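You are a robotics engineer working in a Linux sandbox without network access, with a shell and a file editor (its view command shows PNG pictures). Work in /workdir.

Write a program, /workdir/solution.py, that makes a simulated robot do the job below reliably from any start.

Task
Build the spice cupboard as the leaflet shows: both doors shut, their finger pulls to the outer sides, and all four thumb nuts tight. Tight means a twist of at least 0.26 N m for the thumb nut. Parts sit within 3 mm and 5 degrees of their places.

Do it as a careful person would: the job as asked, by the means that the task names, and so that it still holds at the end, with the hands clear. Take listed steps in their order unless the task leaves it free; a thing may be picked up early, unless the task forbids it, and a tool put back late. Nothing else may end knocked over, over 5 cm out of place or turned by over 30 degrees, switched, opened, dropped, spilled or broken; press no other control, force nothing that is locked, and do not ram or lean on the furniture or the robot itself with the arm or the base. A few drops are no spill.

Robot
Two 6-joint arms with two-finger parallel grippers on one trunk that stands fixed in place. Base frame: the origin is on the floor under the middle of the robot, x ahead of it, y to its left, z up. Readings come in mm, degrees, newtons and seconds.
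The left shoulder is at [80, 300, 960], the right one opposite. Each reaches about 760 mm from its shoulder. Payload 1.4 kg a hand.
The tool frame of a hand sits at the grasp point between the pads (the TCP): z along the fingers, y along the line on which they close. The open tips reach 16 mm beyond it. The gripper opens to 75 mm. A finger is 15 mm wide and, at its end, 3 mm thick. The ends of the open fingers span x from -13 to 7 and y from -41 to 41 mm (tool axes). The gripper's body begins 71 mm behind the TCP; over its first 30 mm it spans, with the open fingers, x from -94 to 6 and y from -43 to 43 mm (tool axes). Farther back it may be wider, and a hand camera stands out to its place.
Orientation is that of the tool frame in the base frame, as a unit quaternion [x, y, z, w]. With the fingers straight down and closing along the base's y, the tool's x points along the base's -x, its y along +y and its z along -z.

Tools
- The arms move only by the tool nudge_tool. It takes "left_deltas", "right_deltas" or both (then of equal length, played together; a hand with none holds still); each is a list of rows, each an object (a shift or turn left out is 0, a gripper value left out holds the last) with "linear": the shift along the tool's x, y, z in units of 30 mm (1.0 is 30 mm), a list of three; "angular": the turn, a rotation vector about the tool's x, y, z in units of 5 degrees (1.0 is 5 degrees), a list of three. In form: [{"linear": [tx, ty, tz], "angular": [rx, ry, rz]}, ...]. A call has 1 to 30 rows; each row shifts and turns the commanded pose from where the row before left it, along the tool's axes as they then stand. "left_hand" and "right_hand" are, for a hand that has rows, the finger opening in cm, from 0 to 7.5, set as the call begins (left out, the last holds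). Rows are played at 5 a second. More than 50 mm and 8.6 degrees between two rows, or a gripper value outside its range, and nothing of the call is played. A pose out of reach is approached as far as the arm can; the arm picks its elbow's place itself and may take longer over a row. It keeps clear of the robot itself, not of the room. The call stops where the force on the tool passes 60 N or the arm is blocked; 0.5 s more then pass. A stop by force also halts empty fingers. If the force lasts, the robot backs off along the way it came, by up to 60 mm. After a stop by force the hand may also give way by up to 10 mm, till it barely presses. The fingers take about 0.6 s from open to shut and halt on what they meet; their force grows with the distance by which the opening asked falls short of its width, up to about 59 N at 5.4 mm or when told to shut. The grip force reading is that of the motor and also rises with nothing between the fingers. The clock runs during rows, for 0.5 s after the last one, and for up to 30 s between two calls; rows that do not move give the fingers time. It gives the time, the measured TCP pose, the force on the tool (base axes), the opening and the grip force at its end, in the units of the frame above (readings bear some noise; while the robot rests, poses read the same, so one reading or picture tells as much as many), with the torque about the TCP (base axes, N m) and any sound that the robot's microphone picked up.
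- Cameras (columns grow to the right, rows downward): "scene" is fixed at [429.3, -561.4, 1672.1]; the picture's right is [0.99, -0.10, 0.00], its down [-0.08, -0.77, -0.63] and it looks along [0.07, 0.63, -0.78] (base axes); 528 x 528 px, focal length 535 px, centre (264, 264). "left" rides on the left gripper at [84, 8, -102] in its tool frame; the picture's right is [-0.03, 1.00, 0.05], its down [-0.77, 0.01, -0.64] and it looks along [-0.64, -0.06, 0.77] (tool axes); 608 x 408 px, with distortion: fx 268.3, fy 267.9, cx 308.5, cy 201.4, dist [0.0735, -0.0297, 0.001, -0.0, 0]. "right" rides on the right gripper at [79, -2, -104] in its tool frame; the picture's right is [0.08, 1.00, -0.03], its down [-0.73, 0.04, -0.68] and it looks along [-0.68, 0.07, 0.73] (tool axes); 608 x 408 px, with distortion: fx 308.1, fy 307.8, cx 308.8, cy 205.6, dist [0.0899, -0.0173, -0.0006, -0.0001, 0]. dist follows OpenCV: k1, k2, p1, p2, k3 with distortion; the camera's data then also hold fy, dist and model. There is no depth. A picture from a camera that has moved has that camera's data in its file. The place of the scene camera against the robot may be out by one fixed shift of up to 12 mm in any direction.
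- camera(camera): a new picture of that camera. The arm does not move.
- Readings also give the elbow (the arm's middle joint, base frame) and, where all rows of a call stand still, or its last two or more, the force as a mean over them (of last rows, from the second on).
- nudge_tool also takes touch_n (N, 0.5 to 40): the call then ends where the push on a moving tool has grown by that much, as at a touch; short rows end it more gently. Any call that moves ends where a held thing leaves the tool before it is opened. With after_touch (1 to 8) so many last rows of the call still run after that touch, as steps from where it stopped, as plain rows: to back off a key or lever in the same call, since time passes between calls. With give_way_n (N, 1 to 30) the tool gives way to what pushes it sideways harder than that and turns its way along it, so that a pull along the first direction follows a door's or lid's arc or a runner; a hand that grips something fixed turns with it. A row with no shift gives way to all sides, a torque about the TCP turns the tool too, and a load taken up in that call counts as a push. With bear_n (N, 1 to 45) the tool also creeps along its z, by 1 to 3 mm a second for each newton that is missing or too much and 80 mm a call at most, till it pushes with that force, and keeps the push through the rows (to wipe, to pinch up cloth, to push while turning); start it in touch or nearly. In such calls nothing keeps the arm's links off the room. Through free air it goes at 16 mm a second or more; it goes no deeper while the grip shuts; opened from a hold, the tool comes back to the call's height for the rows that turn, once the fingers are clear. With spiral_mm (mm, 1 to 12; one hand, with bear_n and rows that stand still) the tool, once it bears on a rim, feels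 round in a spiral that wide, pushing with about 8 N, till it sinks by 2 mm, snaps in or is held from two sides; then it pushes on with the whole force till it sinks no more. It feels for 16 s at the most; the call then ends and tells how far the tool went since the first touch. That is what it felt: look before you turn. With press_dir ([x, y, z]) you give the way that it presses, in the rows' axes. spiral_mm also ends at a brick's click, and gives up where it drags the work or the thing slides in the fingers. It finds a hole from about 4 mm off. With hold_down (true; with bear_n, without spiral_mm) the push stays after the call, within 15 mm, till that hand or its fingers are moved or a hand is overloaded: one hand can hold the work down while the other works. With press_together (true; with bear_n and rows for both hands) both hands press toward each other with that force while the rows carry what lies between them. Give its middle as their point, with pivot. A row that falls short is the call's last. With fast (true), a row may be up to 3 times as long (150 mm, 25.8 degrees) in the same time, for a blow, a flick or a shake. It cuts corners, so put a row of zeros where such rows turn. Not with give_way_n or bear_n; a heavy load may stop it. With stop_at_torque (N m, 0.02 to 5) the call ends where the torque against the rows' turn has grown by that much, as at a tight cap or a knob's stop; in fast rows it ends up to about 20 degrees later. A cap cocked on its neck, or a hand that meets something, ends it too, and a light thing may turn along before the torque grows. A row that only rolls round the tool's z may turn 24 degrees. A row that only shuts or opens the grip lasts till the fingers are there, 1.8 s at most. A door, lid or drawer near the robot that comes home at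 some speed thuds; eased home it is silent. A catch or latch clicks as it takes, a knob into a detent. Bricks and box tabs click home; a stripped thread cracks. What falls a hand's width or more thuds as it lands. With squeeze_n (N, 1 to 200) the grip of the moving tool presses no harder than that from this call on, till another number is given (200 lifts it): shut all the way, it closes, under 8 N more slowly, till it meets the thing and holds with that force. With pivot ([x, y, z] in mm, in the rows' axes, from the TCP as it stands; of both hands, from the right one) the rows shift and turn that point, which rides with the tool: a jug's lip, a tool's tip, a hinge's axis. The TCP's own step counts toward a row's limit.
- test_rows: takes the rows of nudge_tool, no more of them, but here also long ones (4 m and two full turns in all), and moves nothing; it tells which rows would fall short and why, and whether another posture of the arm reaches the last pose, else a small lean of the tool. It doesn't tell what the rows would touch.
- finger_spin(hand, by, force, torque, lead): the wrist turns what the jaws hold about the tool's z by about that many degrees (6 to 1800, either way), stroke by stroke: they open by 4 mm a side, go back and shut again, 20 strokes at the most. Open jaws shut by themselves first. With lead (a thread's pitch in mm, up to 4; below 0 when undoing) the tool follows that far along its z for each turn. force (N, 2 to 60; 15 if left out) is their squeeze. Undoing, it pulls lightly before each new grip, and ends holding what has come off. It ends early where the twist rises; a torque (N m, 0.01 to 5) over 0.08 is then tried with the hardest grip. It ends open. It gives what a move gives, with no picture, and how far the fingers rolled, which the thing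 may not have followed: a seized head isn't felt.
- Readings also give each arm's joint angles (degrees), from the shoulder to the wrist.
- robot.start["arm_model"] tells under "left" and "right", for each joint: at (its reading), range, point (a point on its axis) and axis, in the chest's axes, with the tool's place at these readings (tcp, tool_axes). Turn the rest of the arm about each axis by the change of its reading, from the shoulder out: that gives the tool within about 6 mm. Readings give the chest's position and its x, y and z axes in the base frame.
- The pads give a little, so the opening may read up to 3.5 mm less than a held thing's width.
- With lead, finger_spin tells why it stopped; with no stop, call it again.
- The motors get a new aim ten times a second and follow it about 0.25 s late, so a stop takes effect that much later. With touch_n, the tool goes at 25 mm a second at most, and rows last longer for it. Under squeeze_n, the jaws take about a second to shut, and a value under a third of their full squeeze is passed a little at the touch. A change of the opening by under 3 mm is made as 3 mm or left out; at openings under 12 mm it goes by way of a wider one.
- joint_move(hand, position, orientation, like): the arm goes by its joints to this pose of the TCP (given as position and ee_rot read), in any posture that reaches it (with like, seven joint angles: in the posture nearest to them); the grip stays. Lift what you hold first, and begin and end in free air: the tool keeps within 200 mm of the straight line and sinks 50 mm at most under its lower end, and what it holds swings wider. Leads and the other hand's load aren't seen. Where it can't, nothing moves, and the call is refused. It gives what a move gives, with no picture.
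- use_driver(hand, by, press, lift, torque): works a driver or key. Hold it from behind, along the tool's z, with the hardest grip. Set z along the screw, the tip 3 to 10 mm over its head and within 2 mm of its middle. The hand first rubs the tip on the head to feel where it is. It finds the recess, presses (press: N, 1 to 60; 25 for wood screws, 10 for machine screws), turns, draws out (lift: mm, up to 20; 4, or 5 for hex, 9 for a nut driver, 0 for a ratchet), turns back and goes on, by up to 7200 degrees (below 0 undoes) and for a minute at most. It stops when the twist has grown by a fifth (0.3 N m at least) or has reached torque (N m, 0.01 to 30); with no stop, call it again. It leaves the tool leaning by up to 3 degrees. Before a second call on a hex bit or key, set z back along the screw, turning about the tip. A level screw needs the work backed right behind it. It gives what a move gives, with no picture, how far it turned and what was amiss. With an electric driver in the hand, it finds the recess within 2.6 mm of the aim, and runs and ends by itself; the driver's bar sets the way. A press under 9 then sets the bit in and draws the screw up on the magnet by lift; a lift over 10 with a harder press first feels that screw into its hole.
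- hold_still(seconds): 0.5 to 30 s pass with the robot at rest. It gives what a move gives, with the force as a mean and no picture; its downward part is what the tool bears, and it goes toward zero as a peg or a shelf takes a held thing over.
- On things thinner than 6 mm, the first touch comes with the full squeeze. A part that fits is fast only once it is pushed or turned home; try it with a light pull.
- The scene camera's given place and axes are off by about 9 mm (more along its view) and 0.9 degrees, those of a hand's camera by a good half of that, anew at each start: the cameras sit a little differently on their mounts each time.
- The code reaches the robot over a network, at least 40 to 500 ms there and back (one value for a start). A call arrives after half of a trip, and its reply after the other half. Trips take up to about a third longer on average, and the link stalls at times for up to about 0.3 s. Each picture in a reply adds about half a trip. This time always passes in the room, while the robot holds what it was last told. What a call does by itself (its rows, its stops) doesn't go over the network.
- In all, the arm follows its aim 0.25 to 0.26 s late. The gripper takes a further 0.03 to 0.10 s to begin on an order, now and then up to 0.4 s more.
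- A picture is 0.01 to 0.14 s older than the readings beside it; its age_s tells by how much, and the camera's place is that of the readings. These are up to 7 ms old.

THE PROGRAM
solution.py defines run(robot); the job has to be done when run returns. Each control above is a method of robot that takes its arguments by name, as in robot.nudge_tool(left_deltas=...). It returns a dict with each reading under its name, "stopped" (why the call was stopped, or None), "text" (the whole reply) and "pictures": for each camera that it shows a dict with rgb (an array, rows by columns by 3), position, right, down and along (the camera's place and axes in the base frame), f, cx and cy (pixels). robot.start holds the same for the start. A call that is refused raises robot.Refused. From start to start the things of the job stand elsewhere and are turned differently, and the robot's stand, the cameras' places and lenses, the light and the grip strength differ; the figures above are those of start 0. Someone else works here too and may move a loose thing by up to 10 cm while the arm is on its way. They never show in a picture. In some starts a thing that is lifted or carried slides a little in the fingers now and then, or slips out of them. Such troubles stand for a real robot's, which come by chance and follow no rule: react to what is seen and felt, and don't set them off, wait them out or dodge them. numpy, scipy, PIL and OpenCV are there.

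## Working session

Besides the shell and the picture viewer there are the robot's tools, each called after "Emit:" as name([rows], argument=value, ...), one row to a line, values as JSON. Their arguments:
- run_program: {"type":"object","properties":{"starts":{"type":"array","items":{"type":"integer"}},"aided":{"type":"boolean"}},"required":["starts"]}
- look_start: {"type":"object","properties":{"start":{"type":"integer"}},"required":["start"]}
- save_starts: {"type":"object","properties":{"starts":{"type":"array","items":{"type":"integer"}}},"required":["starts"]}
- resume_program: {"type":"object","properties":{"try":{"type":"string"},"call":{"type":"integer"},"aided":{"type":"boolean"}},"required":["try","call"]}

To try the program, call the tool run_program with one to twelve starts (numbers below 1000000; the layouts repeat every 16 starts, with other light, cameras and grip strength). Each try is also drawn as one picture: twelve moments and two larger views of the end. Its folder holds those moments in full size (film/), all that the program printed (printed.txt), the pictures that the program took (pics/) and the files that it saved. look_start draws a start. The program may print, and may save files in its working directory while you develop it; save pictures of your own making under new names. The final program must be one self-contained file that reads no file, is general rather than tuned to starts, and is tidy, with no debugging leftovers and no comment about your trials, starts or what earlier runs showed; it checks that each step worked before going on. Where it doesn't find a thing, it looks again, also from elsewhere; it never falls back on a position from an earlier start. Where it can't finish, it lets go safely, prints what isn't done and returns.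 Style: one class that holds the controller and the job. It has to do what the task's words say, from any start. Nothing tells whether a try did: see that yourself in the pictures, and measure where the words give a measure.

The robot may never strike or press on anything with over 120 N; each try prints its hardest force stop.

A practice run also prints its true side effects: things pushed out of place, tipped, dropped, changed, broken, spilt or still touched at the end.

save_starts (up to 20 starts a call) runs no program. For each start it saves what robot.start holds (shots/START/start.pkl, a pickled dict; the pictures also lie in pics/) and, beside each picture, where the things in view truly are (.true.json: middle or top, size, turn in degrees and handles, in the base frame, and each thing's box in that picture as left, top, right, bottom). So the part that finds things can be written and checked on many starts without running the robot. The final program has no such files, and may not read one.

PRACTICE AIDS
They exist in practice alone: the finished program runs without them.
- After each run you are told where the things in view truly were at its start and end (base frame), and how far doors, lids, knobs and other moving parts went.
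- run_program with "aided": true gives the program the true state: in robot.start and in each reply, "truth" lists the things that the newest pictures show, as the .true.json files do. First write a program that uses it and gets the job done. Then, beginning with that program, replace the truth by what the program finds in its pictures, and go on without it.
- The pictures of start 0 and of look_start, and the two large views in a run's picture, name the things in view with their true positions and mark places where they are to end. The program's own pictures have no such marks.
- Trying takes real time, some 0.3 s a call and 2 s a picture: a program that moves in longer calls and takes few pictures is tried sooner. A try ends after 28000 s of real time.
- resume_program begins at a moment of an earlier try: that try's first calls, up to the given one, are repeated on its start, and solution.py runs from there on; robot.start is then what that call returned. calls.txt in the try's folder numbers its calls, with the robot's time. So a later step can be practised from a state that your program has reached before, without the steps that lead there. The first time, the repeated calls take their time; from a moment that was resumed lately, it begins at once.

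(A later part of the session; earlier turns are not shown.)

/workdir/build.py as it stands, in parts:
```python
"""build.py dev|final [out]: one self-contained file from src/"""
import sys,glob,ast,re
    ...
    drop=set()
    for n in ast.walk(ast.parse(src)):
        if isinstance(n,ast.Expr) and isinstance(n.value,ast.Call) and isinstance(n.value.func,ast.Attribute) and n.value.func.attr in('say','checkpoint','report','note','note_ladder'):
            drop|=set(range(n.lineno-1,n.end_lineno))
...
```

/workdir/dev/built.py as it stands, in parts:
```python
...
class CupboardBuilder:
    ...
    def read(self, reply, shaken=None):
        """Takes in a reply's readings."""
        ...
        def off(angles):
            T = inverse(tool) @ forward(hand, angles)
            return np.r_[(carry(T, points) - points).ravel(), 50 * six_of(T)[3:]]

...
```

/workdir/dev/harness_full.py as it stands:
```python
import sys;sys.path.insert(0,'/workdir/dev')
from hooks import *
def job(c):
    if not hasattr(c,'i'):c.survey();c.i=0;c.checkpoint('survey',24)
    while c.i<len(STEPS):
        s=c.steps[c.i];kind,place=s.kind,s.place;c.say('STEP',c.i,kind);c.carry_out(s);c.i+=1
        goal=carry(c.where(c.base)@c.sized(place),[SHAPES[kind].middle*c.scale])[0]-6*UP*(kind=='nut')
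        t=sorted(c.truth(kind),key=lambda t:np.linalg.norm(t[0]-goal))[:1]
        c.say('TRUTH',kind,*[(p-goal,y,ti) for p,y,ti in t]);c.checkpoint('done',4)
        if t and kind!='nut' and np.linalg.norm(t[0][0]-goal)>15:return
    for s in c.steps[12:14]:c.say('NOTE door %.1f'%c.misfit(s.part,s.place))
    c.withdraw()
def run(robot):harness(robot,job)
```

Emit:
run_program(starts=[112,113,114,115,116,119,120,123], aided=true)

```text
start 112: the program ran to its end; ended at 194 s after 84 calls; force stops 0; side effects: none; picture: runs/021_start112/film.png
truly, at the start (base frame, mm): double track middle [559.0, 469.0, 739.0], turned -82.0 degrees; short plank middle [344.0, 441.0, 769.0], turned -165.0 degrees; short plank middle [355.0, 402.0, 769.0], turned -165.0 degrees; short plank middle [366.0, 363.0, 769.0], turned -165.0 degrees; notched shelf middle [433.0, 91.0, 746.0], turned -72.0 degrees; short plank middle [376.0, 323.0, 769.0], turned -165.0 degrees; long plank middle [442.0, 456.0, 769.0], turned 91.0 degrees; long plank middle [485.0, 457.0, 769.0], turned 91.0 degrees; cabinet top middle [717.0, -167.0, 759.0], turned 10.0 degrees; sliding door middle [322.0, 523.0, 802.0], turned 15.0 degrees; sliding door middle [333.0, 484.0, 802.0], turned 15.0 degrees; corner post middle [485.0, -92.0, 806.0], turned 106.0 degrees; hanging rail middle [714.0, 530.0, 747.0], turned -132.0 degrees; corner post middle [501.0, -146.0, 806.0], turned 107.0 degrees; corner post middle [517.0, -200.0, 806.0], turned 106.0 degrees; corner post middle [532.0, -254.0, 806.0], turned 106.0 degrees
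truly, at the end (base frame, mm): double track middle [559.0, 469.0, 739.0], turned -82.0 degrees; short plank middle [344.0, 441.0, 769.0], turned -165.0 degrees; short plank middle [355.0, 402.0, 769.0], turned -165.0 degrees; short plank middle [366.0, 363.0, 769.0], turned -165.0 degrees; notched shelf middle [433.0, 91.0, 746.0], turned -72.0 degrees; short plank middle [376.0, 323.0, 769.0], turned -165.0 degrees; long plank middle [442.0, 456.0, 769.0], turned 91.0 degrees; long plank middle [485.0, 457.0, 769.0], turned 91.0 degrees; cabinet top middle [717.0, -167.0, 759.0], turned 10.0 degrees; sliding door middle [322.0, 523.0, 802.0], turned 15.0 degrees; sliding door middle [333.0, 484.0, 802.0], turned 15.0 degrees; corner post middle [624.0, 264.0, 822.0], turned -167.0 degrees; hanging rail middle [714.0, 530.0, 747.0], turned -132.0 degrees; corner post middle [501.0, -146.0, 806.0], turned 107.0 degrees; corner post middle [517.0, -200.0, 806.0], turned 106.0 degrees; corner post middle [532.0, -254.0, 806.0], turned 106.0 degrees

start 113: the program ran to its end; ended at 189 s after 83 calls; force stops 0; side effects: none; picture: runs/021_start113/film.png
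truly, at the start (base frame, mm): double track middle [600.0, 339.0, 731.0], turned -90.0 degrees; short plank middle [358.0, 383.0, 763.0], turned 175.0 degrees; short plank middle [355.0, 339.0, 763.0], turned 175.0 degrees; short plank middle [351.0, 295.0, 763.0], turned 175.0 degrees; notched shelf middle [334.0, 3.0, 738.0], turned 95.0 degrees; short plank middle [347.0, 251.0, 763.0], turned 175.0 degrees; long plank middle [482.0, 362.0, 763.0], turned 74.0 degrees; long plank middle [527.0, 349.0, 763.0], turned 74.0 degrees; cabinet top middle [611.0, -419.0, 755.0], turned 64.0 degrees; sliding door middle [366.0, 475.0, 799.0], turned -5.0 degrees; sliding door middle [362.0, 431.0, 799.0], turned -5.0 degrees; corner post middle [496.0, -224.0, 803.0], turned 73.0 degrees; hanging rail middle [641.0, 341.0, 739.0], turned -91.0 degrees; corner post middle [481.0, -283.0, 803.0], turned 76.0 degrees; corner post middle [466.0, -342.0, 803.0], turned 76.0 degrees; corner post middle [451.0, -401.0, 803.0], turned 76.0 degrees
truly, at the end (base frame, mm): double track middle [600.0, 339.0, 731.0], turned -90.0 degrees; short plank middle [358.0, 383.0, 763.0], turned 175.0 degrees; short plank middle [355.0, 339.0, 763.0], turned 175.0 degrees; short plank middle [351.0, 295.0, 763.0], turned 175.0 degrees; notched shelf middle [334.0, 3.0, 738.0], turned 95.0 degrees; short plank middle [347.0, 251.0, 763.0], turned 175.0 degrees; long plank middle [482.0, 362.0, 763.0], turned 74.0 degrees; long plank middle [527.0, 349.0, 763.0], turned 74.0 degrees; cabinet top middle [611.0, -419.0, 755.0], turned 64.0 degrees; sliding door middle [366.0, 475.0, 799.0], turned -5.0 degrees; sliding door middle [362.0, 431.0, 799.0], turned -5.0 degrees; corner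 post middle [575.0, 129.0, 821.0], turned 89.0 degrees; hanging rail middle [641.0, 341.0, 739.0], turned -91.0 degrees; corner post middle [481.0, -283.0, 803.0], turned 76.0 degrees; corner post middle [466.0, -342.0, 803.0], turned 76.0 degrees; corner post middle [451.0, -401.0, 803.0], turned 76.0 degrees

start 114: the program ran to its end; ended at 198 s after 85 calls; force stops 0; side effects: none; picture: runs/021_start114/film.png
truly, at the start (base frame, mm): double track middle [738.0, 419.0, 745.0], turned -53.0 degrees; short plank middle [326.0, 416.0, 775.0], turned -170.0 degrees; short plank middle [333.0, 376.0, 775.0], turned -170.0 degrees; short plank middle [340.0, 336.0, 775.0], turned -170.0 degrees; notched shelf middle [367.0, 77.0, 752.0], turned 78.0 degrees; short plank middle [346.0, 295.0, 775.0], turned -170.0 degrees; long plank middle [470.0, 433.0, 775.0], turned 97.0 degrees; long plank middle [513.0, 438.0, 775.0], turned 97.0 degrees; cabinet top middle [594.0, -208.0, 767.0], turned -74.0 degrees; sliding door middle [312.0, 500.0, 809.0], turned 10.0 degrees; sliding door middle [319.0, 460.0, 809.0], turned 10.0 degrees; corner post middle [416.0, -161.0, 812.0], turned 102.0 degrees; hanging rail middle [590.0, 403.0, 753.0], turned -79.0 degrees; corner post middle [428.0, -216.0, 812.0], turned 15.0 degrees; corner post middle [440.0, -271.0, 812.0], turned 14.0 degrees; corner post middle [452.0, -326.0, 812.0], turned 102.0 degrees
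truly, at the end (base frame, mm): double track middle [738.0, 419.0, 745.0], turned -53.0 degrees; short plank middle [326.0, 416.0, 775.0], turned -170.0 degrees; short plank middle [333.0, 376.0, 775.0], turned -170.0 degrees; short plank middle [340.0, 336.0, 775.0], turned -170.0 degrees; notched shelf middle [367.0, 77.0, 752.0], turned 78.0 degrees; short plank middle [346.0, 295.0, 775.0], turned -170.0 degrees; long plank middle [470.0, 433.0, 775.0], turned 97.0 degrees; long plank middle [513.0, 438.0, 775.0], turned 97.0 degrees; cabinet top middle [594.0, -208.0, 767.0], turned -74.0 degrees; sliding door middle [312.0, 500.0, 809.0], turned 10.0 degrees; sliding door middle [319.0, 460.0, 809.0], turned 10.0 degrees; corner post middle [573.0, 217.0, 829.0], turned -175.0 degrees; hanging rail middle [590.0, 403.0, 753.0], turned -79.0 degrees; corner post middle [428.0, -216.0, 812.0], turned 15.0 degrees; thumb nut middle [340.0, -162.0, 767.0], turned -165.0 degrees; cabinet base middle [537.0, 96.0, 834.0], turned -84.0 degrees

start 115: the program ran to its end; ended at 218 s after 90 calls; force stops 0; side effects: none; picture: runs/021_start115/film.png
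truly, at the start (base frame, mm): double track middle [783.0, 366.0, 728.0], turned 80.0 degrees; short plank middle [319.0, 338.0, 757.0], turned 175.0 degrees; short plank middle [315.0, 298.0, 757.0], turned 175.0 degrees; short plank middle [312.0, 259.0, 757.0], turned 175.0 degrees; notched shelf middle [327.0, 2.0, 735.0], turned -100.0 degrees; short plank middle [309.0, 219.0, 757.0], turned 175.0 degrees; long plank middle [446.0, 324.0, 757.0], turned 91.0 degrees; long plank middle [487.0, 325.0, 757.0], turned 91.0 degrees; cabinet top middle [550.0, -295.0, 750.0], turned -178.0 degrees; sliding door middle [325.0, 420.0, 789.0], turned -5.0 degrees; sliding door middle [322.0, 380.0, 789.0], turned -5.0 degrees; corner post middle [372.0, -171.0, 793.0], turned 86.0 degrees; hanging rail middle [632.0, 333.0, 736.0], turned -84.0 degrees; corner post middle [368.0, -225.0, 793.0], turned 86.0 degrees; corner post middle [364.0, -280.0, 793.0], turned 86.0 degrees; corner post middle [360.0, -334.0, 793.0], turned 86.0 degrees
truly, at the end (base frame, mm): double track middle [783.0, 366.0, 728.0], turned 80.0 degrees; short plank middle [319.0, 338.0, 757.0], turned 175.0 degrees; short plank middle [315.0, 298.0, 757.0], turned 175.0 degrees; short plank middle [312.0, 259.0, 757.0], turned 175.0 degrees; notched shelf middle [327.0, 2.0, 735.0], turned -100.0 degrees; short plank middle [309.0, 219.0, 757.0], turned 175.0 degrees; long plank middle [446.0, 324.0, 757.0], turned 91.0 degrees; long plank middle [487.0, 325.0, 757.0], turned 91.0 degrees; cabinet top middle [550.0, -295.0, 750.0], turned -178.0 degrees; sliding door middle [325.0, 420.0, 789.0], turned -5.0 degrees; sliding door middle [322.0, 380.0, 789.0], turned -5.0 degrees; corner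 post middle [570.0, 163.0, 809.0], turned -180.0 degrees; hanging rail middle [632.0, 333.0, 736.0], turned -84.0 degrees; corner post middle [368.0, -225.0, 793.0], turned 86.0 degrees; corner post middle [364.0, -280.0, 793.0], turned 86.0 degrees; corner post middle [360.0, -334.0, 793.0], turned 86.0 degrees

start 116: the program ran to its end; ended at 213 s after 87 calls; force stops 0; side effects: none; picture: runs/021_start116/film.png
truly, at the start (base frame, mm): double track middle [522.0, 139.0, 731.0], turned -173.0 degrees; short plank middle [378.0, 332.0, 760.0], turned -175.0 degrees; short plank middle [381.0, 292.0, 760.0], turned -175.0 degrees; short plank middle [385.0, 252.0, 760.0], turned -175.0 degrees; notched shelf middle [372.0, -32.0, 737.0], turned -91.0 degrees; short plank middle [389.0, 212.0, 760.0], turned -175.0 degrees; long plank middle [481.0, 326.0, 760.0], turned 85.0 degrees; long plank middle [523.0, 322.0, 760.0], turned 85.0 degrees; cabinet top middle [577.0, -396.0, 755.0], turned -89.0 degrees; sliding door middle [370.0, 414.0, 793.0], turned 5.0 degrees; sliding door middle [374.0, 375.0, 793.0], turned 5.0 degrees; corner post middle [441.0, -252.0, 796.0], turned 87.0 degrees; hanging rail middle [732.0, 282.0, 738.0], turned 47.0 degrees; corner post middle [438.0, -307.0, 796.0], turned 87.0 degrees; corner post middle [435.0, -362.0, 796.0], turned 87.0 degrees; corner post middle [432.0, -417.0, 796.0], turned 87.0 degrees
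truly, at the end (base frame, mm): double track middle [522.0, 139.0, 731.0], turned -173.0 degrees; short plank middle [378.0, 332.0, 760.0], turned -175.0 degrees; short plank middle [381.0, 292.0, 760.0], turned -175.0 degrees; short plank middle [385.0, 252.0, 760.0], turned -175.0 degrees; notched shelf middle [372.0, -32.0, 737.0], turned -91.0 degrees; short plank middle [389.0, 212.0, 760.0], turned -175.0 degrees; long plank middle [481.0, 326.0, 760.0], turned 85.0 degrees; long plank middle [523.0, 322.0, 760.0], turned 85.0 degrees; cabinet top middle [577.0, -396.0, 755.0], turned -89.0 degrees; sliding door middle [370.0, 414.0, 793.0], turned 5.0 degrees; sliding door middle [374.0, 375.0, 793.0], turned 5.0 degrees; corner post middle [617.0, 83.0, 813.0], turned 180.0 degrees; hanging rail middle [732.0, 282.0, 738.0], turned 47.0 degrees; corner post middle [438.0, -307.0, 796.0], turned 87.0 degrees; corner post middle [435.0, -362.0, 796.0], turned 87.0 degrees; corner post middle [432.0, -417.0, 796.0], turned 87.0 degrees

start 119: the program ran to its end; ended at 205 s after 82 calls; force stops 0; side effects: none; picture: runs/021_start119/film.png
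truly, at the start (base frame, mm): double track middle [663.0, 329.0, 735.0], turned -113.0 degrees; short plank middle [403.0, 323.0, 766.0], turned 173.0 degrees; short plank middle [398.0, 281.0, 766.0], turned 173.0 degrees; short plank middle [393.0, 239.0, 766.0], turned 173.0 degrees; notched shelf middle [381.0, -50.0, 742.0], turned 93.0 degrees; short plank middle [387.0, 197.0, 766.0], turned 173.0 degrees; long plank middle [539.0, 324.0, 766.0], turned 75.0 degrees; long plank middle [582.0, 313.0, 766.0], turned 75.0 degrees; cabinet top middle [624.0, -429.0, 758.0], turned -155.0 degrees; sliding door middle [413.0, 410.0, 801.0], turned -7.0 degrees; sliding door middle [408.0, 368.0, 801.0], turned -7.0 degrees; corner post middle [433.0, -285.0, 804.0], turned 69.0 degrees; hanging rail middle [785.0, 287.0, 743.0], turned 109.0 degrees; corner post middle [413.0, -340.0, 804.0], turned 69.0 degrees; corner post middle [392.0, -395.0, 804.0], turned 69.0 degrees; corner post middle [371.0, -449.0, 804.0], turned 69.0 degrees
truly, at the end (base frame, mm): double track middle [663.0, 329.0, 735.0], turned -113.0 degrees; short plank middle [403.0, 323.0, 766.0], turned 173.0 degrees; short plank middle [398.0, 281.0, 766.0], turned 173.0 degrees; short plank middle [393.0, 239.0, 766.0], turned 173.0 degrees; notched shelf middle [381.0, -50.0, 742.0], turned 93.0 degrees; short plank middle [387.0, 197.0, 766.0], turned 173.0 degrees; long plank middle [539.0, 324.0, 766.0], turned 75.0 degrees; long plank middle [582.0, 313.0, 766.0], turned 75.0 degrees; cabinet top middle [624.0, -429.0, 758.0], turned -155.0 degrees; sliding door middle [413.0, 410.0, 801.0], turned -7.0 degrees; sliding door middle [408.0, 368.0, 801.0], turned -7.0 degrees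; corner post middle [640.0, 94.0, 822.0], turned 84.0 degrees; hanging rail middle [785.0, 287.0, 743.0], turned 109.0 degrees; corner post middle [411.0, -339.0, 804.0], turned 70.0 degrees; corner post middle [391.0, -394.0, 804.0], turned 70.0 degrees; corner post middle [371.0, -449.0, 804.0], turned 70.0 degrees

start 120: the program ran to its end; ended at 202 s after 79 calls; force stops 0; side effects: none; picture: runs/021_start120/film.png
truly, at the start (base frame, mm): double track middle [647.0, 297.0, 732.0], turned -92.0 degrees; short plank middle [416.0, 301.0, 761.0], turned 173.0 degrees; short plank middle [421.0, 261.0, 761.0], turned 173.0 degrees; short plank middle [417.0, 222.0, 761.0], turned 173.0 degrees; notched shelf middle [385.0, 7.0, 738.0], turned -93.0 degrees; short plank middle [412.0, 183.0, 761.0], turned 173.0 degrees; long plank middle [523.0, 290.0, 761.0], turned 86.0 degrees; long plank middle [564.0, 287.0, 761.0], turned 86.0 degrees; cabinet top middle [662.0, -407.0, 751.0], turned 63.0 degrees; sliding door middle [435.0, 382.0, 793.0], turned -7.0 degrees; sliding door middle [430.0, 343.0, 793.0], turned -7.0 degrees; corner post middle [362.0, -187.0, 797.0], turned 91.0 degrees; hanging rail middle [697.0, 215.0, 739.0], turned -111.0 degrees; corner post middle [363.0, -241.0, 797.0], turned 91.0 degrees; corner post middle [364.0, -296.0, 797.0], turned 91.0 degrees; corner post middle [364.0, -350.0, 797.0], turned 91.0 degrees
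truly, at the end (base frame, mm): double track middle [647.0, 297.0, 732.0], turned -92.0 degrees; short plank middle [416.0, 301.0, 761.0], turned 173.0 degrees; short plank middle [421.0, 261.0, 761.0], turned 173.0 degrees; short plank middle [417.0, 222.0, 761.0], turned 173.0 degrees; notched shelf middle [385.0, 7.0, 738.0], turned -93.0 degrees; short plank middle [412.0, 183.0, 761.0], turned 173.0 degrees; long plank middle [523.0, 290.0, 761.0], turned 86.0 degrees; long plank middle [564.0, 287.0, 761.0], turned 86.0 degrees; cabinet top middle [662.0, -407.0, 751.0], turned 63.0 degrees; sliding door middle [435.0, 382.0, 793.0], turned -7.0 degrees; sliding door middle [430.0, 343.0, 793.0], turned -7.0 degrees; corner post middle [600.0, 89.0, 813.0], turned 169.0 degrees; hanging rail middle [697.0, 215.0, 739.0], turned -111.0 degrees; corner post middle [363.0, -241.0, 797.0], turned 91.0 degrees; corner post middle [363.0, -295.0, 797.0], turned 91.0 degrees; corner post middle [364.0, -350.0, 797.0], turned 91.0 degrees

start 123: the program ran to its end; ended at 199 s after 74 calls; force stops 0; side effects: none; picture: runs/021_start123/film.png
truly, at the start (base frame, mm): double track middle [532.0, 524.0, 731.0], turned -83.0 degrees; short plank middle [299.0, 505.0, 764.0], turned -178.0 degrees; short plank middle [300.0, 460.0, 764.0], turned -178.0 degrees; short plank middle [302.0, 416.0, 764.0], turned -178.0 degrees; notched shelf middle [323.0, 142.0, 738.0], turned 93.0 degrees; short plank middle [303.0, 371.0, 764.0], turned -178.0 degrees; long plank middle [424.0, 498.0, 764.0], turned 104.0 degrees; long plank middle [469.0, 510.0, 764.0], turned 104.0 degrees; cabinet top middle [707.0, -226.0, 756.0], turned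 -179.0 degrees; sliding door middle [297.0, 598.0, 800.0], turned 2.0 degrees; sliding door middle [298.0, 553.0, 800.0], turned 2.0 degrees; corner post middle [395.0, -86.0, 804.0], turned 93.0 degrees; hanging rail middle [606.0, 507.0, 739.0], turned -74.0 degrees; corner post middle [398.0, -147.0, 804.0], turned 93.0 degrees; corner post middle [402.0, -209.0, 804.0], turned 93.0 degrees; corner post middle [406.0, -270.0, 804.0], turned 91.0 degrees
truly, at the end (base frame, mm): double track middle [532.0, 524.0, 731.0], turned -83.0 degrees; short plank middle [299.0, 505.0, 764.0], turned -178.0 degrees; short plank middle [300.0, 460.0, 764.0], turned -178.0 degrees; short plank middle [302.0, 416.0, 764.0], turned -178.0 degrees; notched shelf middle [323.0, 142.0, 738.0], turned 93.0 degrees; short plank middle [303.0, 371.0, 764.0], turned -178.0 degrees; long plank middle [424.0, 498.0, 764.0], turned 104.0 degrees; long plank middle [469.0, 510.0, 764.0], turned 104.0 degrees; cabinet top middle [707.0, -226.0, 756.0], turned -179.0 degrees; sliding door middle [297.0, 598.0, 800.0], turned 2.0 degrees; sliding door middle [298.0, 553.0, 800.0], turned 2.0 degrees; corner post middle [557.0, 294.0, 822.0], turned -174.0 degrees; hanging rail middle [606.0, 507.0, 739.0], turned -74.0 degrees; corner post middle [398.0, -147.0, 804.0], turned 93.0 degrees; corner post middle [402.0, -209.0, 804.0], turned 93.0 degrees; corner post middle [406.0, -270.0, 804.0], turned 91.0 degrees
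```

```bash
cd /workdir && tail -4 runs/021_start112/log.txt; python - <<'E'
s=open('build.py').read()
s=s.replace("    j=open(","    h=[l for l in open('/workdir/dev/off.py') if l.startswith('KIND')][0]+h\n    j=open(")
s=s.replace("    ast.parse(src)\nopen","""    import builtins
    t=ast.parse(src);known=set(dir(builtins))|{getattr(n,'id',None) for n in ast.walk(t) if isinstance(getattr(n,'ctx',0),ast.Store)}|{getattr(n,'asname',None) or getattr(n,'name',None) or getattr(n,'arg',None) for n in ast.walk(t)}
    print('undefined',{n.id for n in ast.walk(t) if isinstance(n,ast.Name)}-known)
open""")
open('build.py','w').write(s)
E
python build.py dev; df -h /workdir | tail -1
```

```text
                                                                                     ^^^^
NameError: name 'KIND' is not defined
[84 193s cpu69] CHECKPOINT crash
[84 193s cpu69] END
undefined set()
/dev/vda        252G   15G   67G  18% /
```

Emit:
run_program(starts=[112,113,114,115,116,119,120,123], aided=true)

```text
start 112: the program ran to its end; ended at 3446 s after 1397 calls; force stops 0; side effects: none; picture: runs/022_start112/film.png
truly, at the start (base frame, mm): double track middle [559.0, 469.0, 739.0], turned -82.0 degrees; short plank middle [344.0, 441.0, 769.0], turned -165.0 degrees; short plank middle [355.0, 402.0, 769.0], turned -165.0 degrees; short plank middle [366.0, 363.0, 769.0], turned -165.0 degrees; notched shelf middle [433.0, 91.0, 746.0], turned -72.0 degrees; short plank middle [376.0, 323.0, 769.0], turned -165.0 degrees; long plank middle [442.0, 456.0, 769.0], turned 91.0 degrees; long plank middle [485.0, 457.0, 769.0], turned 91.0 degrees; cabinet top middle [717.0, -167.0, 759.0], turned 10.0 degrees; sliding door middle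 [322.0, 523.0, 802.0], turned 15.0 degrees; sliding door middle [333.0, 484.0, 802.0], turned 15.0 degrees; corner post middle [485.0, -92.0, 806.0], turned 106.0 degrees; hanging rail middle [714.0, 530.0, 747.0], turned -132.0 degrees; corner post middle [501.0, -146.0, 806.0], turned 107.0 degrees; corner post middle [517.0, -200.0, 806.0], turned 106.0 degrees; corner post middle [532.0, -254.0, 806.0], turned 106.0 degrees
truly, at the end (base frame, mm): double track middle [557.0, 127.0, 764.0], turned 103.0 degrees; short plank middle [631.0, 25.0, 858.0], turned -167.0 degrees; notched shelf middle [612.0, 141.0, 831.0], turned -77.0 degrees; short plank middle [631.0, 25.0, 788.0], turned -167.0 degrees; cabinet top middle [605.0, 138.0, 898.0], turned -77.0 degrees; sliding door middle [544.0, 179.0, 824.0], turned -77.0 degrees; sliding door middle [572.0, 77.0, 824.0], turned 103.0 degrees; hanging rail middle [653.0, 150.0, 912.0], turned -77.0 degrees; corner post middle [678.0, 37.0, 822.0], turned -165.0 degrees; corner post middle [530.0, 242.0, 822.0], turned -167.0 degrees; corner post middle [583.0, 14.0, 822.0], turned 103.0 degrees; thumb nut middle [624.0, 264.0, 907.0], turned -85.0 degrees; thumb nut middle [678.0, 37.0, 907.0], turned -13.0 degrees; thumb nut middle [530.0, 241.0, 904.0], turned -80.0 degrees; thumb nut middle [583.0, 15.0, 904.0], turned 110.0 degrees; plank holder middle [350.0, 421.0, 744.0], turned -75.0 degrees

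start 113: the program ran to its end; ended at 3200 s after 1322 calls; force stops 0; side effects: none; picture: runs/022_start113/film.png
truly, at the start (base frame, mm): double track middle [600.0, 339.0, 731.0], turned -90.0 degrees; short plank middle [358.0, 383.0, 763.0], turned 175.0 degrees; short plank middle [355.0, 339.0, 763.0], turned 175.0 degrees; short plank middle [351.0, 295.0, 763.0], turned 175.0 degrees; notched shelf middle [334.0, 3.0, 738.0], turned 95.0 degrees; short plank middle [347.0, 251.0, 763.0], turned 175.0 degrees; long plank middle [482.0, 362.0, 763.0], turned 74.0 degrees; long plank middle [527.0, 349.0, 763.0], turned 74.0 degrees; cabinet top middle [611.0, -419.0, 755.0], turned 64.0 degrees; sliding door middle [366.0, 475.0, 799.0], turned -5.0 degrees; sliding door middle [362.0, 431.0, 799.0], turned -5.0 degrees; corner post middle [496.0, -224.0, 803.0], turned 73.0 degrees; hanging rail middle [641.0, 341.0, 739.0], turned -91.0 degrees; corner post middle [481.0, -283.0, 803.0], turned 76.0 degrees; corner post middle [466.0, -342.0, 803.0], turned 76.0 degrees; corner post middle [451.0, -401.0, 803.0], turned 76.0 degrees
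truly, at the end (base frame, mm): double track middle [464.0, 8.0, 758.0], turned 87.0 degrees; short plank middle [524.0, 132.0, 860.0], turned 177.0 degrees; short plank middle [524.0, 132.0, 784.0], turned 177.0 degrees; notched shelf middle [526.0, 4.0, 831.0], turned -93.0 degrees; short plank middle [510.0, -121.0, 784.0], turned -3.0 degrees; cabinet top middle [516.0, 5.0, 903.0], turned -93.0 degrees; sliding door middle [465.0, 65.0, 823.0], turned -93.0 degrees; sliding door middle [464.0, -49.0, 823.0], turned 87.0 degrees; corner post middle [576.0, 129.0, 821.0], turned 87.0 degrees; hanging rail middle [572.0, 1.0, 918.0], turned -93.0 degrees; corner post middle [563.0, -124.0, 821.0], turned 89.0 degrees; corner post middle [471.0, 134.0, 821.0], turned 178.0 degrees; corner post middle [458.0, -119.0, 821.0], turned 177.0 degrees; thumb nut middle [576.0, 128.0, 913.0], turned 114.0 degrees; thumb nut middle [563.0, -124.0, 913.0], turned 100.0 degrees; thumb nut middle [471.0, 134.0, 910.0], turned 167.0 degrees

start 114: the program ran to its end; ended at 3399 s after 1365 calls; force stops 0; side effects: none; picture: runs/022_start114/film.png
truly, at the start (base frame, mm): double track middle [738.0, 419.0, 745.0], turned -53.0 degrees; short plank middle [326.0, 416.0, 775.0], turned -170.0 degrees; short plank middle [333.0, 376.0, 775.0], turned -170.0 degrees; short plank middle [340.0, 336.0, 775.0], turned -170.0 degrees; notched shelf middle [367.0, 77.0, 752.0], turned 78.0 degrees; short plank middle [346.0, 295.0, 775.0], turned -170.0 degrees; long plank middle [470.0, 433.0, 775.0], turned 97.0 degrees; long plank middle [513.0, 438.0, 775.0], turned 97.0 degrees; cabinet top middle [594.0, -208.0, 767.0], turned -74.0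 degrees; sliding door middle [312.0, 500.0, 809.0], turned 10.0 degrees; sliding door middle [319.0, 460.0, 809.0], turned 10.0 degrees; corner post middle [416.0, -161.0, 812.0], turned 102.0 degrees; hanging rail middle [590.0, 403.0, 753.0], turned -79.0 degrees; corner post middle [428.0, -216.0, 812.0], turned 15.0 degrees; corner post middle [440.0, -271.0, 812.0], turned 14.0 degrees; corner post middle [452.0, -326.0, 812.0], turned 102.0 degrees
truly, at the end (base frame, mm): double track middle [488.0, 90.0, 771.0], turned -84.0 degrees; short plank middle [525.0, 213.0, 865.0], turned -174.0 degrees; short plank middle [525.0, 212.0, 795.0], turned -174.0 degrees; notched shelf middle [545.0, 97.0, 838.0], turned -84.0 degrees; cabinet top middle [537.0, 95.0, 905.0], turned -84.0 degrees; sliding door middle [480.0, 144.0, 831.0], turned -85.0 degrees; sliding door middle [495.0, 39.0, 831.0], turned 95.0 degrees; corner post middle [574.0, 217.0, 829.0], turned -174.0 degrees; hanging rail middle [586.0, 101.0, 919.0], turned -84.0 degrees; corner post middle [476.0, 208.0, 829.0], turned 96.0 degrees; corner post middle [500.0, -26.0, 829.0], turned -174.0 degrees; thumb nut middle [573.0, 217.0, 914.0], turned -169.0 degrees; thumb nut middle [476.0, 207.0, 912.0], turned -47.0 degrees; thumb nut middle [500.0, -25.0, 912.0], turned -42.0 degrees; plank holder middle [329.0, 396.0, 750.0], turned -80.0 degrees; post board middle [403.0, -249.0, 750.0], turned -77.0 degrees

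start 115: the program ran to its end; ended at 967 s after 379 calls; force stops 0; side effects: the hand isn't clear of sc post4; picture: runs/022_start115/film.png
truly, at the start (base frame, mm): double track middle [783.0, 366.0, 728.0], turned 80.0 degrees; short plank middle [319.0, 338.0, 757.0], turned 175.0 degrees; short plank middle [315.0, 298.0, 757.0], turned 175.0 degrees; short plank middle [312.0, 259.0, 757.0], turned 175.0 degrees; notched shelf middle [327.0, 2.0, 735.0], turned -100.0 degrees; short plank middle [309.0, 219.0, 757.0], turned 175.0 degrees; long plank middle [446.0, 324.0, 757.0], turned 91.0 degrees; long plank middle [487.0, 325.0, 757.0], turned 91.0 degrees; cabinet top middle [550.0, -295.0, 750.0], turned -178.0 degrees; sliding door middle [325.0, 420.0, 789.0], turned -5.0 degrees; sliding door middle [322.0, 380.0, 789.0], turned -5.0 degrees; corner post middle [372.0, -171.0, 793.0], turned 86.0 degrees; hanging rail middle [632.0, 333.0, 736.0], turned -84.0 degrees; corner post middle [368.0, -225.0, 793.0], turned 86.0 degrees; corner post middle [364.0, -280.0, 793.0], turned 86.0 degrees; corner post middle [360.0, -334.0, 793.0], turned 86.0 degrees
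truly, at the end (base frame, mm): double track middle [477.0, 48.0, 753.0], turned -89.0 degrees; short plank middle [319.0, 338.0, 757.0], turned 175.0 degrees; short plank middle [523.0, 162.0, 776.0], turned -179.0 degrees; short plank middle [312.0, 259.0, 757.0], turned 175.0 degrees; notched shelf middle [327.0, 2.0, 735.0], turned -100.0 degrees; short plank middle [527.0, -65.0, 776.0], turned -179.0 degrees; long plank middle [446.0, 324.0, 757.0], turned 92.0 degrees; long plank middle [572.0, 50.0, 776.0], turned -89.0 degrees; cabinet top middle [546.0, -303.0, 750.0], turned -175.0 degrees; sliding door middle [325.0, 420.0, 789.0], turned -5.0 degrees; sliding door middle [322.0, 380.0, 789.0], turned -5.0 degrees; hanging rail middle [357.0, 61.0, 745.0], turned 68.0 degrees; corner post middle [575.0, -64.0, 809.0], turned 91.0 degrees; corner post middle [476.0, 161.0, 809.0], turned -179.0 degrees; corner post middle [480.0, -65.0, 809.0], turned 92.0 degrees; thumb nut middle [321.0, -156.0, 749.0], turned 54.0 degrees

start 116: the program ran to its end; ended at 1477 s after 620 calls; force stops 0; side effects: none; picture: runs/022_start116/film.png
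truly, at the start (base frame, mm): double track middle [522.0, 139.0, 731.0], turned -173.0 degrees; short plank middle [378.0, 332.0, 760.0], turned -175.0 degrees; short plank middle [381.0, 292.0, 760.0], turned -175.0 degrees; short plank middle [385.0, 252.0, 760.0], turned -175.0 degrees; notched shelf middle [372.0, -32.0, 737.0], turned -91.0 degrees; short plank middle [389.0, 212.0, 760.0], turned -175.0 degrees; long plank middle [481.0, 326.0, 760.0], turned 85.0 degrees; long plank middle [523.0, 322.0, 760.0], turned 85.0 degrees; cabinet top middle [577.0, -396.0, 755.0], turned -89.0 degrees; sliding door middle [370.0, 414.0, 793.0], turned 5.0 degrees; sliding door middle [374.0, 375.0, 793.0], turned 5.0 degrees; corner post middle [441.0, -252.0, 796.0], turned 87.0 degrees; hanging rail middle [732.0, 282.0, 738.0], turned 47.0 degrees; corner post middle [438.0, -307.0, 796.0], turned 87.0 degrees; corner post middle [435.0, -362.0, 796.0], turned 87.0 degrees; corner post middle [432.0, -417.0, 796.0], turned 87.0 degrees
truly, at the end (base frame, mm): double track middle [527.0, -31.0, 757.0], turned 90.0 degrees; short plank middle [381.0, 292.0, 760.0], turned -175.0 degrees; short plank middle [572.0, 83.0, 784.0], turned -180.0 degrees; notched shelf middle [576.0, -31.0, 827.0], turned -90.0 degrees; short plank middle [572.0, -146.0, 784.0], turned -179.0 degrees; long plank middle [674.0, -28.0, 755.0], turned 90.0 degrees; cabinet top middle [577.0, -396.0, 755.0], turned -89.0 degrees; corner post middle [617.0, 83.0, 821.0], turned -178.0 degrees; hanging rail middle [732.0, 282.0, 738.0], turned 47.0 degrees; corner post middle [617.0, -145.0, 821.0], turned 88.0 degrees; corner post middle [522.0, -146.0, 814.0], turned -180.0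 degrees; corner post middle [522.0, 83.0, 814.0], turned 180.0 degrees; thumb nut middle [368.0, -242.0, 752.0], turned -142.0 degrees; thumb nut middle [365.0, -325.0, 752.0], turned 148.0 degrees; thumb nut middle [377.0, -368.0, 752.0], turned 30.0 degrees; thumb nut middle [358.0, -414.0, 752.0], turned 88.0 degrees

start 119: the program ran to its end; ended at 2528 s after 977 calls; force stops 0; side effects: none; picture: runs/022_start119/film.png
truly, at the start (base frame, mm): double track middle [663.0, 329.0, 735.0], turned -113.0 degrees; short plank middle [403.0, 323.0, 766.0], turned 173.0 degrees; short plank middle [398.0, 281.0, 766.0], turned 173.0 degrees; short plank middle [393.0, 239.0, 766.0], turned 173.0 degrees; notched shelf middle [381.0, -50.0, 742.0], turned 93.0 degrees; short plank middle [387.0, 197.0, 766.0], turned 173.0 degrees; long plank middle [539.0, 324.0, 766.0], turned 75.0 degrees; long plank middle [582.0, 313.0, 766.0], turned 75.0 degrees; cabinet top middle [624.0, -429.0, 758.0], turned -155.0 degrees; sliding door middle [413.0, 410.0, 801.0], turned -7.0 degrees; sliding door middle [408.0, 368.0, 801.0], turned -7.0 degrees; corner post middle [433.0, -285.0, 804.0], turned 69.0 degrees; hanging rail middle [785.0, 287.0, 743.0], turned 109.0 degrees; corner post middle [413.0, -340.0, 804.0], turned 69.0 degrees; corner post middle [392.0, -395.0, 804.0], turned 69.0 degrees; corner post middle [371.0, -449.0, 804.0], turned 69.0 degrees
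truly, at the end (base frame, mm): double track middle [527.0, -16.0, 761.0], turned 84.0 degrees; short plank middle [564.0, -141.0, 859.0], turned -6.0 degrees; notched shelf middle [586.0, -22.0, 831.0], turned -96.0 degrees; short plank middle [564.0, -141.0, 786.0], turned -6.0 degrees; cabinet top middle [577.0, -21.0, 900.0], turned -96.0 degrees; sliding door middle [532.0, 39.0, 824.0], turned -97.0 degrees; sliding door middle [524.0, -70.0, 824.0], turned 84.0 degrees; hanging rail middle [629.0, -27.0, 915.0], turned -96.0 degrees; corner post middle [614.0, -147.0, 822.0], turned 84.0 degrees; corner post middle [540.0, 105.0, 822.0], turned -6.0 degrees; corner post middle [514.0, -136.0, 822.0], turned 84.0 degrees; thumb nut middle [640.0, 94.0, 913.0], turned -172.0 degrees; thumb nut middle [346.0, -293.0, 757.0], turned 95.0 degrees; thumb nut middle [344.0, -351.0, 757.0], turned 94.0 degrees; thumb nut middle [330.0, -423.0, 757.0], turned 30.0 degrees; cabinet base middle [577.0, -21.0, 827.0], turned -96.0 degrees

start 120: the program ran to its end; ended at 2714 s after 1146 calls; force stops 0; side effects: none; picture: runs/022_start120/film.png
truly, at the start (base frame, mm): double track middle [647.0, 297.0, 732.0], turned -92.0 degrees; short plank middle [416.0, 301.0, 761.0], turned 173.0 degrees; short plank middle [421.0, 261.0, 761.0], turned 173.0 degrees; short plank middle [417.0, 222.0, 761.0], turned 173.0 degrees; notched shelf middle [385.0, 7.0, 738.0], turned -93.0 degrees; short plank middle [412.0, 183.0, 761.0], turned 173.0 degrees; long plank middle [523.0, 290.0, 761.0], turned 86.0 degrees; long plank middle [564.0, 287.0, 761.0], turned 86.0 degrees; cabinet top middle [662.0, -407.0, 751.0], turned 63.0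 degrees; sliding door middle [435.0, 382.0, 793.0], turned -7.0 degrees; sliding door middle [430.0, 343.0, 793.0], turned -7.0 degrees; corner post middle [362.0, -187.0, 797.0], turned 91.0 degrees; hanging rail middle [697.0, 215.0, 739.0], turned -111.0 degrees; corner post middle [363.0, -241.0, 797.0], turned 91.0 degrees; corner post middle [364.0, -296.0, 797.0], turned 91.0 degrees; corner post middle [364.0, -350.0, 797.0], turned 91.0 degrees
truly, at the end (base frame, mm): double track middle [484.0, -2.0, 756.0], turned 78.0 degrees; short plank middle [555.0, 99.0, 847.0], turned 168.0 degrees; short plank middle [506.0, -122.0, 847.0], turned 168.0 degrees; short plank middle [554.0, 99.0, 780.0], turned 168.0 degrees; notched shelf middle [539.0, -13.0, 821.0], turned -102.0 degrees; short plank middle [507.0, -122.0, 780.0], turned 168.0 degrees; cabinet top middle [530.0, -12.0, 886.0], turned -102.0 degrees; sliding door middle [493.0, 49.0, 815.0], turned -102.0 degrees; sliding door middle [476.0, -53.0, 815.0], turned 78.0 degrees; corner post middle [600.0, 89.0, 812.0], turned 168.0 degrees; hanging rail middle [579.0, -23.0, 900.0], turned -102.0 degrees; corner post middle [508.0, 109.0, 812.0], turned 168.0 degrees; corner post middle [461.0, -113.0, 812.0], turned 78.0 degrees; corner post middle [553.0, -132.0, 812.0], turned 79.0 degrees; thumb nut middle [600.0, 89.0, 895.0], turned -158.0 degrees; thumb nut middle [553.0, -132.0, 895.0], turned -150.0 degrees

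start 123: the program ran to its end; ended at 3481 s after 1247 calls; force stops 0; side effects: none; picture: runs/022_start123/film.png
truly, at the start (base frame, mm): double track middle [532.0, 524.0, 731.0], turned -83.0 degrees; short plank middle [299.0, 505.0, 764.0], turned -178.0 degrees; short plank middle [300.0, 460.0, 764.0], turned -178.0 degrees; short plank middle [302.0, 416.0, 764.0], turned -178.0 degrees; notched shelf middle [323.0, 142.0, 738.0], turned 93.0 degrees; short plank middle [303.0, 371.0, 764.0], turned -178.0 degrees; long plank middle [424.0, 498.0, 764.0], turned 104.0 degrees; long plank middle [469.0, 510.0, 764.0], turned 104.0 degrees; cabinet top middle [707.0, -226.0, 756.0], turned -179.0 degrees; sliding door middle [297.0, 598.0, 800.0], turned 2.0 degrees; sliding door middle [298.0, 553.0, 800.0], turned 2.0 degrees; corner post middle [395.0, -86.0, 804.0], turned 93.0 degrees; hanging rail middle [606.0, 507.0, 739.0], turned -74.0 degrees; corner post middle [398.0, -147.0, 804.0], turned 93.0 degrees; corner post middle [402.0, -209.0, 804.0], turned 93.0 degrees; corner post middle [406.0, -270.0, 804.0], turned 91.0 degrees
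truly, at the end (base frame, mm): double track middle [467.0, 155.0, 759.0], turned 97.0 degrees; short plank middle [534.0, 35.0, 785.0], turned -173.0 degrees; notched shelf middle [529.0, 162.0, 832.0], turned -83.0 degrees; short plank middle [535.0, 34.0, 862.0], turned -173.0 degrees; cabinet top middle [520.0, 162.0, 905.0], turned -83.0 degrees; sliding door middle [457.0, 213.0, 825.0], turned -83.0 degrees; sliding door middle [477.0, 98.0, 825.0], turned 97.0 degrees; hanging rail middle [574.0, 167.0, 921.0], turned -83.0 degrees; corner post middle [588.0, 41.0, 822.0], turned 99.0 degrees; corner post middle [452.0, 282.0, 822.0], turned -173.0 degrees; corner post middle [482.0, 28.0, 822.0], turned -83.0 degrees; thumb nut middle [557.0, 294.0, 915.0], turned 165.0 degrees; thumb nut middle [451.0, 282.0, 912.0], turned 124.0 degrees; thumb nut middle [588.0, 41.0, 915.0], turned -92.0 degrees; thumb nut middle [482.0, 28.0, 912.0], turned -174.0 degrees; plank holder middle [300.0, 483.0, 736.0], turned -88.0 degrees
```

```bash
cd /workdir; python sm.py 022 | sed 's/ m0\.[0-7]//g; s/ T\[[^]]*\]//g'
```

```text
022_start112 | 0pos@39 l e2 e8 | 1pos@78 l e8 | 2pos@122 l <slid 6> e9 <feel 3> | 3pos@169 r e5 <feel 3> <feel 2> | 4lon@210 l > e7 | 5sho@256 l > e11 | 6sho@302 l e8 | 7tra@338 l e6 | 8she@376 l e6 | 9lon@408 l > e5 | 10sho@455 l > e12 | 11sho@501 l > > e10 | 12doo@559 l > > e6 <shut -1.3> | 13doo@616 l e6 <shut 1.6> | 14top@648 r > > > e7 | 15rai@721 l-6 > > e9 | 16nut@784 l e8 !919:stopped <tight 5.7 0.55> T? | 17nut@930 r > > e8 <tight 5.5 0.55> T? | 18nut@1150 l e9 <tight 5.5 0.56> T? | 19nut@1255 r e5 <tight 5.5 0.53> T? <door 0.6> <door 0.4> END [1397 3445s cpu236]
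022_start113 | 0pos@39 l e3 e9 | 1pos@90 r e8 | 2pos@121 r {131 post has moved away} r {147 post has moved away} r {162 post has moved away} r {174 post has moved away} r e10 <feel 1> | 3pos@216 r e8 | 4lon@249 l > e3 e9 | 5sho@311 l > e9 | 6sho@362 l e5 | 7tra@401 l+6 e6 | 8she@439 l+12 e9 | 9lon@470 l > e4 <feel 6> | 10sho@518 l > e8 | 11sho@562 l e11 | 12doo@594 l > > e6 <shut -1.5> m1.6 r <shut -0.2> | 13doo@681 l e7 <shut 1.9> | 14top@718 r+30 <slid 6> e12 | 15rai@760 l-18 > > e12 | 16nut@816 l e9 <tight 6.6 0.58> | 17nut@952 r e9 !1063:stopped <tight 5.7 0.15> !1084:stopped <tight 6.4 0.58> | 18nut@1096 r e7 <tight 6.2 0.53> | 19nut@1198 r e8 <tight 5.7 0.52> <door 0.2> <door 0.6> END [1322 3200s cpu239]
022_start114 | 0pos@39 l e7 | 1pos@84 l e10 | 2pos@117 l e9 <feel 3> | 3pos@157 r e7 | 4lon@191 l > e5 <feel 41> <feel 9> <feel 8> | 5sho@244 l > e-0 e6 | 6sho@296 l e9 | 7tra@332 l-12 e8 | 8she@388 l-12 e10 | 9lon@416 l > > e9 | 10sho@481 l > e7 | 11sho@525 l e9 | 12doo@554 l > > e7 <shut -1.9> | 13doo@614 l e7 <shut 1.5> | 14top@651 r > e5 | 15rai@697 l-12 e6 | 16nut@734 l e8 <tight 5.2 0.53> | 17nut@849 r e6 {992 a nut does not get tight} !1010:stopped !1030:stopped !1070:stopped !1085:stopped !1095:stopped !1120:stopped <tight 6.0 0.55> T? | 18nut@1135 r e11 <tight 6.0 0.54> | 19nut@1236 r e8 <tight 5.2 0.68> T? <door 0.2> <door 0.5> END [1365 3399s cpu231]
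022_start115 | 0pos@39 l e6 | 1pos@76 r e7 <feel 2> <feel 2> | 2pos@112 l e7 | 3pos@144 r e8 | 4lon@177 l > e6 | 5sho@222 l > e9 | 6sho@263 l e5 | 7tra@295 l-18 l <hover True 5> e7 <feel 5> | 8she@378 l {379 there is no way for left arm} l {379 there is no way for left arm} l {379 there is no way for left arm} l {379 there is no way for left arm} l {379 there is no way for left arm} 
   RuntimeError: there is no way for the left arm END [379 967s cpu168]
022_start116 | 0pos@39 l e2 e2 e2 e7 <feel 3> | 1pos@96 r e7 | 2pos@130 r e8 <feel 2> | 3pos@170 r e10 | 4lon@204 l > e6 <feel 5> | 5sho@260 r e-0 e6 | 6sho@300 l e8 | 7tra@339 l+6 <slid 6> e9 | 8she@386 r e6 | 9lon@418 l > e3 e4 e2 e6 <feel 5> minf {497 long plank has not stayed at its p} l {504 long plank is out of reach} l {546 long plank is out of reach} l {565 long plank has moved away} l {620 long plank is out of reach} 
   RuntimeError: the long plank is out of reach END [620 1476s cpu178]
022_start119 | 0pos@39 l e8 <feel 2> | 1pos@78 r e7 | 2pos@111 r > e8 <feel 2> | 3pos@159 r e10 | 4lon@192 l > e7 <feel 34> <feel 34> <feel 12> | 5sho@243 l > e8 | 6sho@289 l e9 | 7tra@327 l+12 e7 | 8she@368 r > > e9 | 9lon@426 l > e6 | 10sho@479 l > e8 | 11sho@522 l e5 | 12doo@549 l > > > > e9 <shut -1.1> | 13doo@626 l <slid 7> e8 <shut 1.1> | 14top@667 r e8 | 15rai@702 l+42 > > > > e8 | 16nut@781 l e2 e8 {845 a nut does not get tight} !863:stopped {869 a nut does not get tight} !899:stopped {905 a nut does not get tight} {952 a nut does not get tight} !971:stopped {977 a nut does not get tight} 
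   RuntimeError: a nut does not get tight END [977 2528s cpu205]
022_start120 | 0pos@39 l e9 | 1pos@74 r e9 | 2pos@107 l e8 | 3pos@142 r e7 <feel 2> | 4lon@175 l > e8 | 5sho@221 l e10 | 6sho@258 l e10 | 7tra@293 l+6 e7 | 8she@340 r e6 | 9lon@369 l > e11 | 10sho@413 l e8 | 11sho@442 l e11 | 12doo@473 l e8 <shut -1.9> | 13doo@504 l e4 e7 <shut 0.7> | 14top@551 r-18 {563 top has moved away} r-18 > > e6 | 15rai@628 l-36 > e6 | 16nut@673 l e9 <tight 5.2 0.56> | 17nut@827 r e8 !918:stopped <tight 5.5 0.63> | 18nut@939 r e9 <tight 5.2 0.59> | 19nut@1036 r e8 <tight 5.7 0.54> <door 0.3> <door 0.4> END [1146 2714s cpu213]
022_start123 | 0pos@39 l e5 | 1pos@74 l e7 | 2pos@108 l e8 | 3pos@147 r e12 <feel 3> | 4lon@185 l > > e7 | 5sho@244 l e4 e12 | 6sho@290 l e6 | 7tra@323 l e-0 e7 | 8she@367 l e7 | 9lon@409 l > > e8 | 10sho@471 l > e7 | 11sho@513 l e7 | 12doo@548 l e8 <shut -0.7> | 13doo@581 l e1 e9 <shut 1.4> | 14top@627 r e4 | 15rai@655 l-24 <slid 7> e8 | 16nut@698 l e3 e6 !812:stopped <tight 5.9 0.59> T? | 17nut@837 r e10 <tight 5.7 0.57> T? | 18nut@1001 l e7 !1085:stopped <tight 6.0 0.53> T? | 19nut@1105 r e5 !1208:stopped <tight 5.9 0.56> T? <door 0.2> <door 0.5> END [1247 3481s cpu220]
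```

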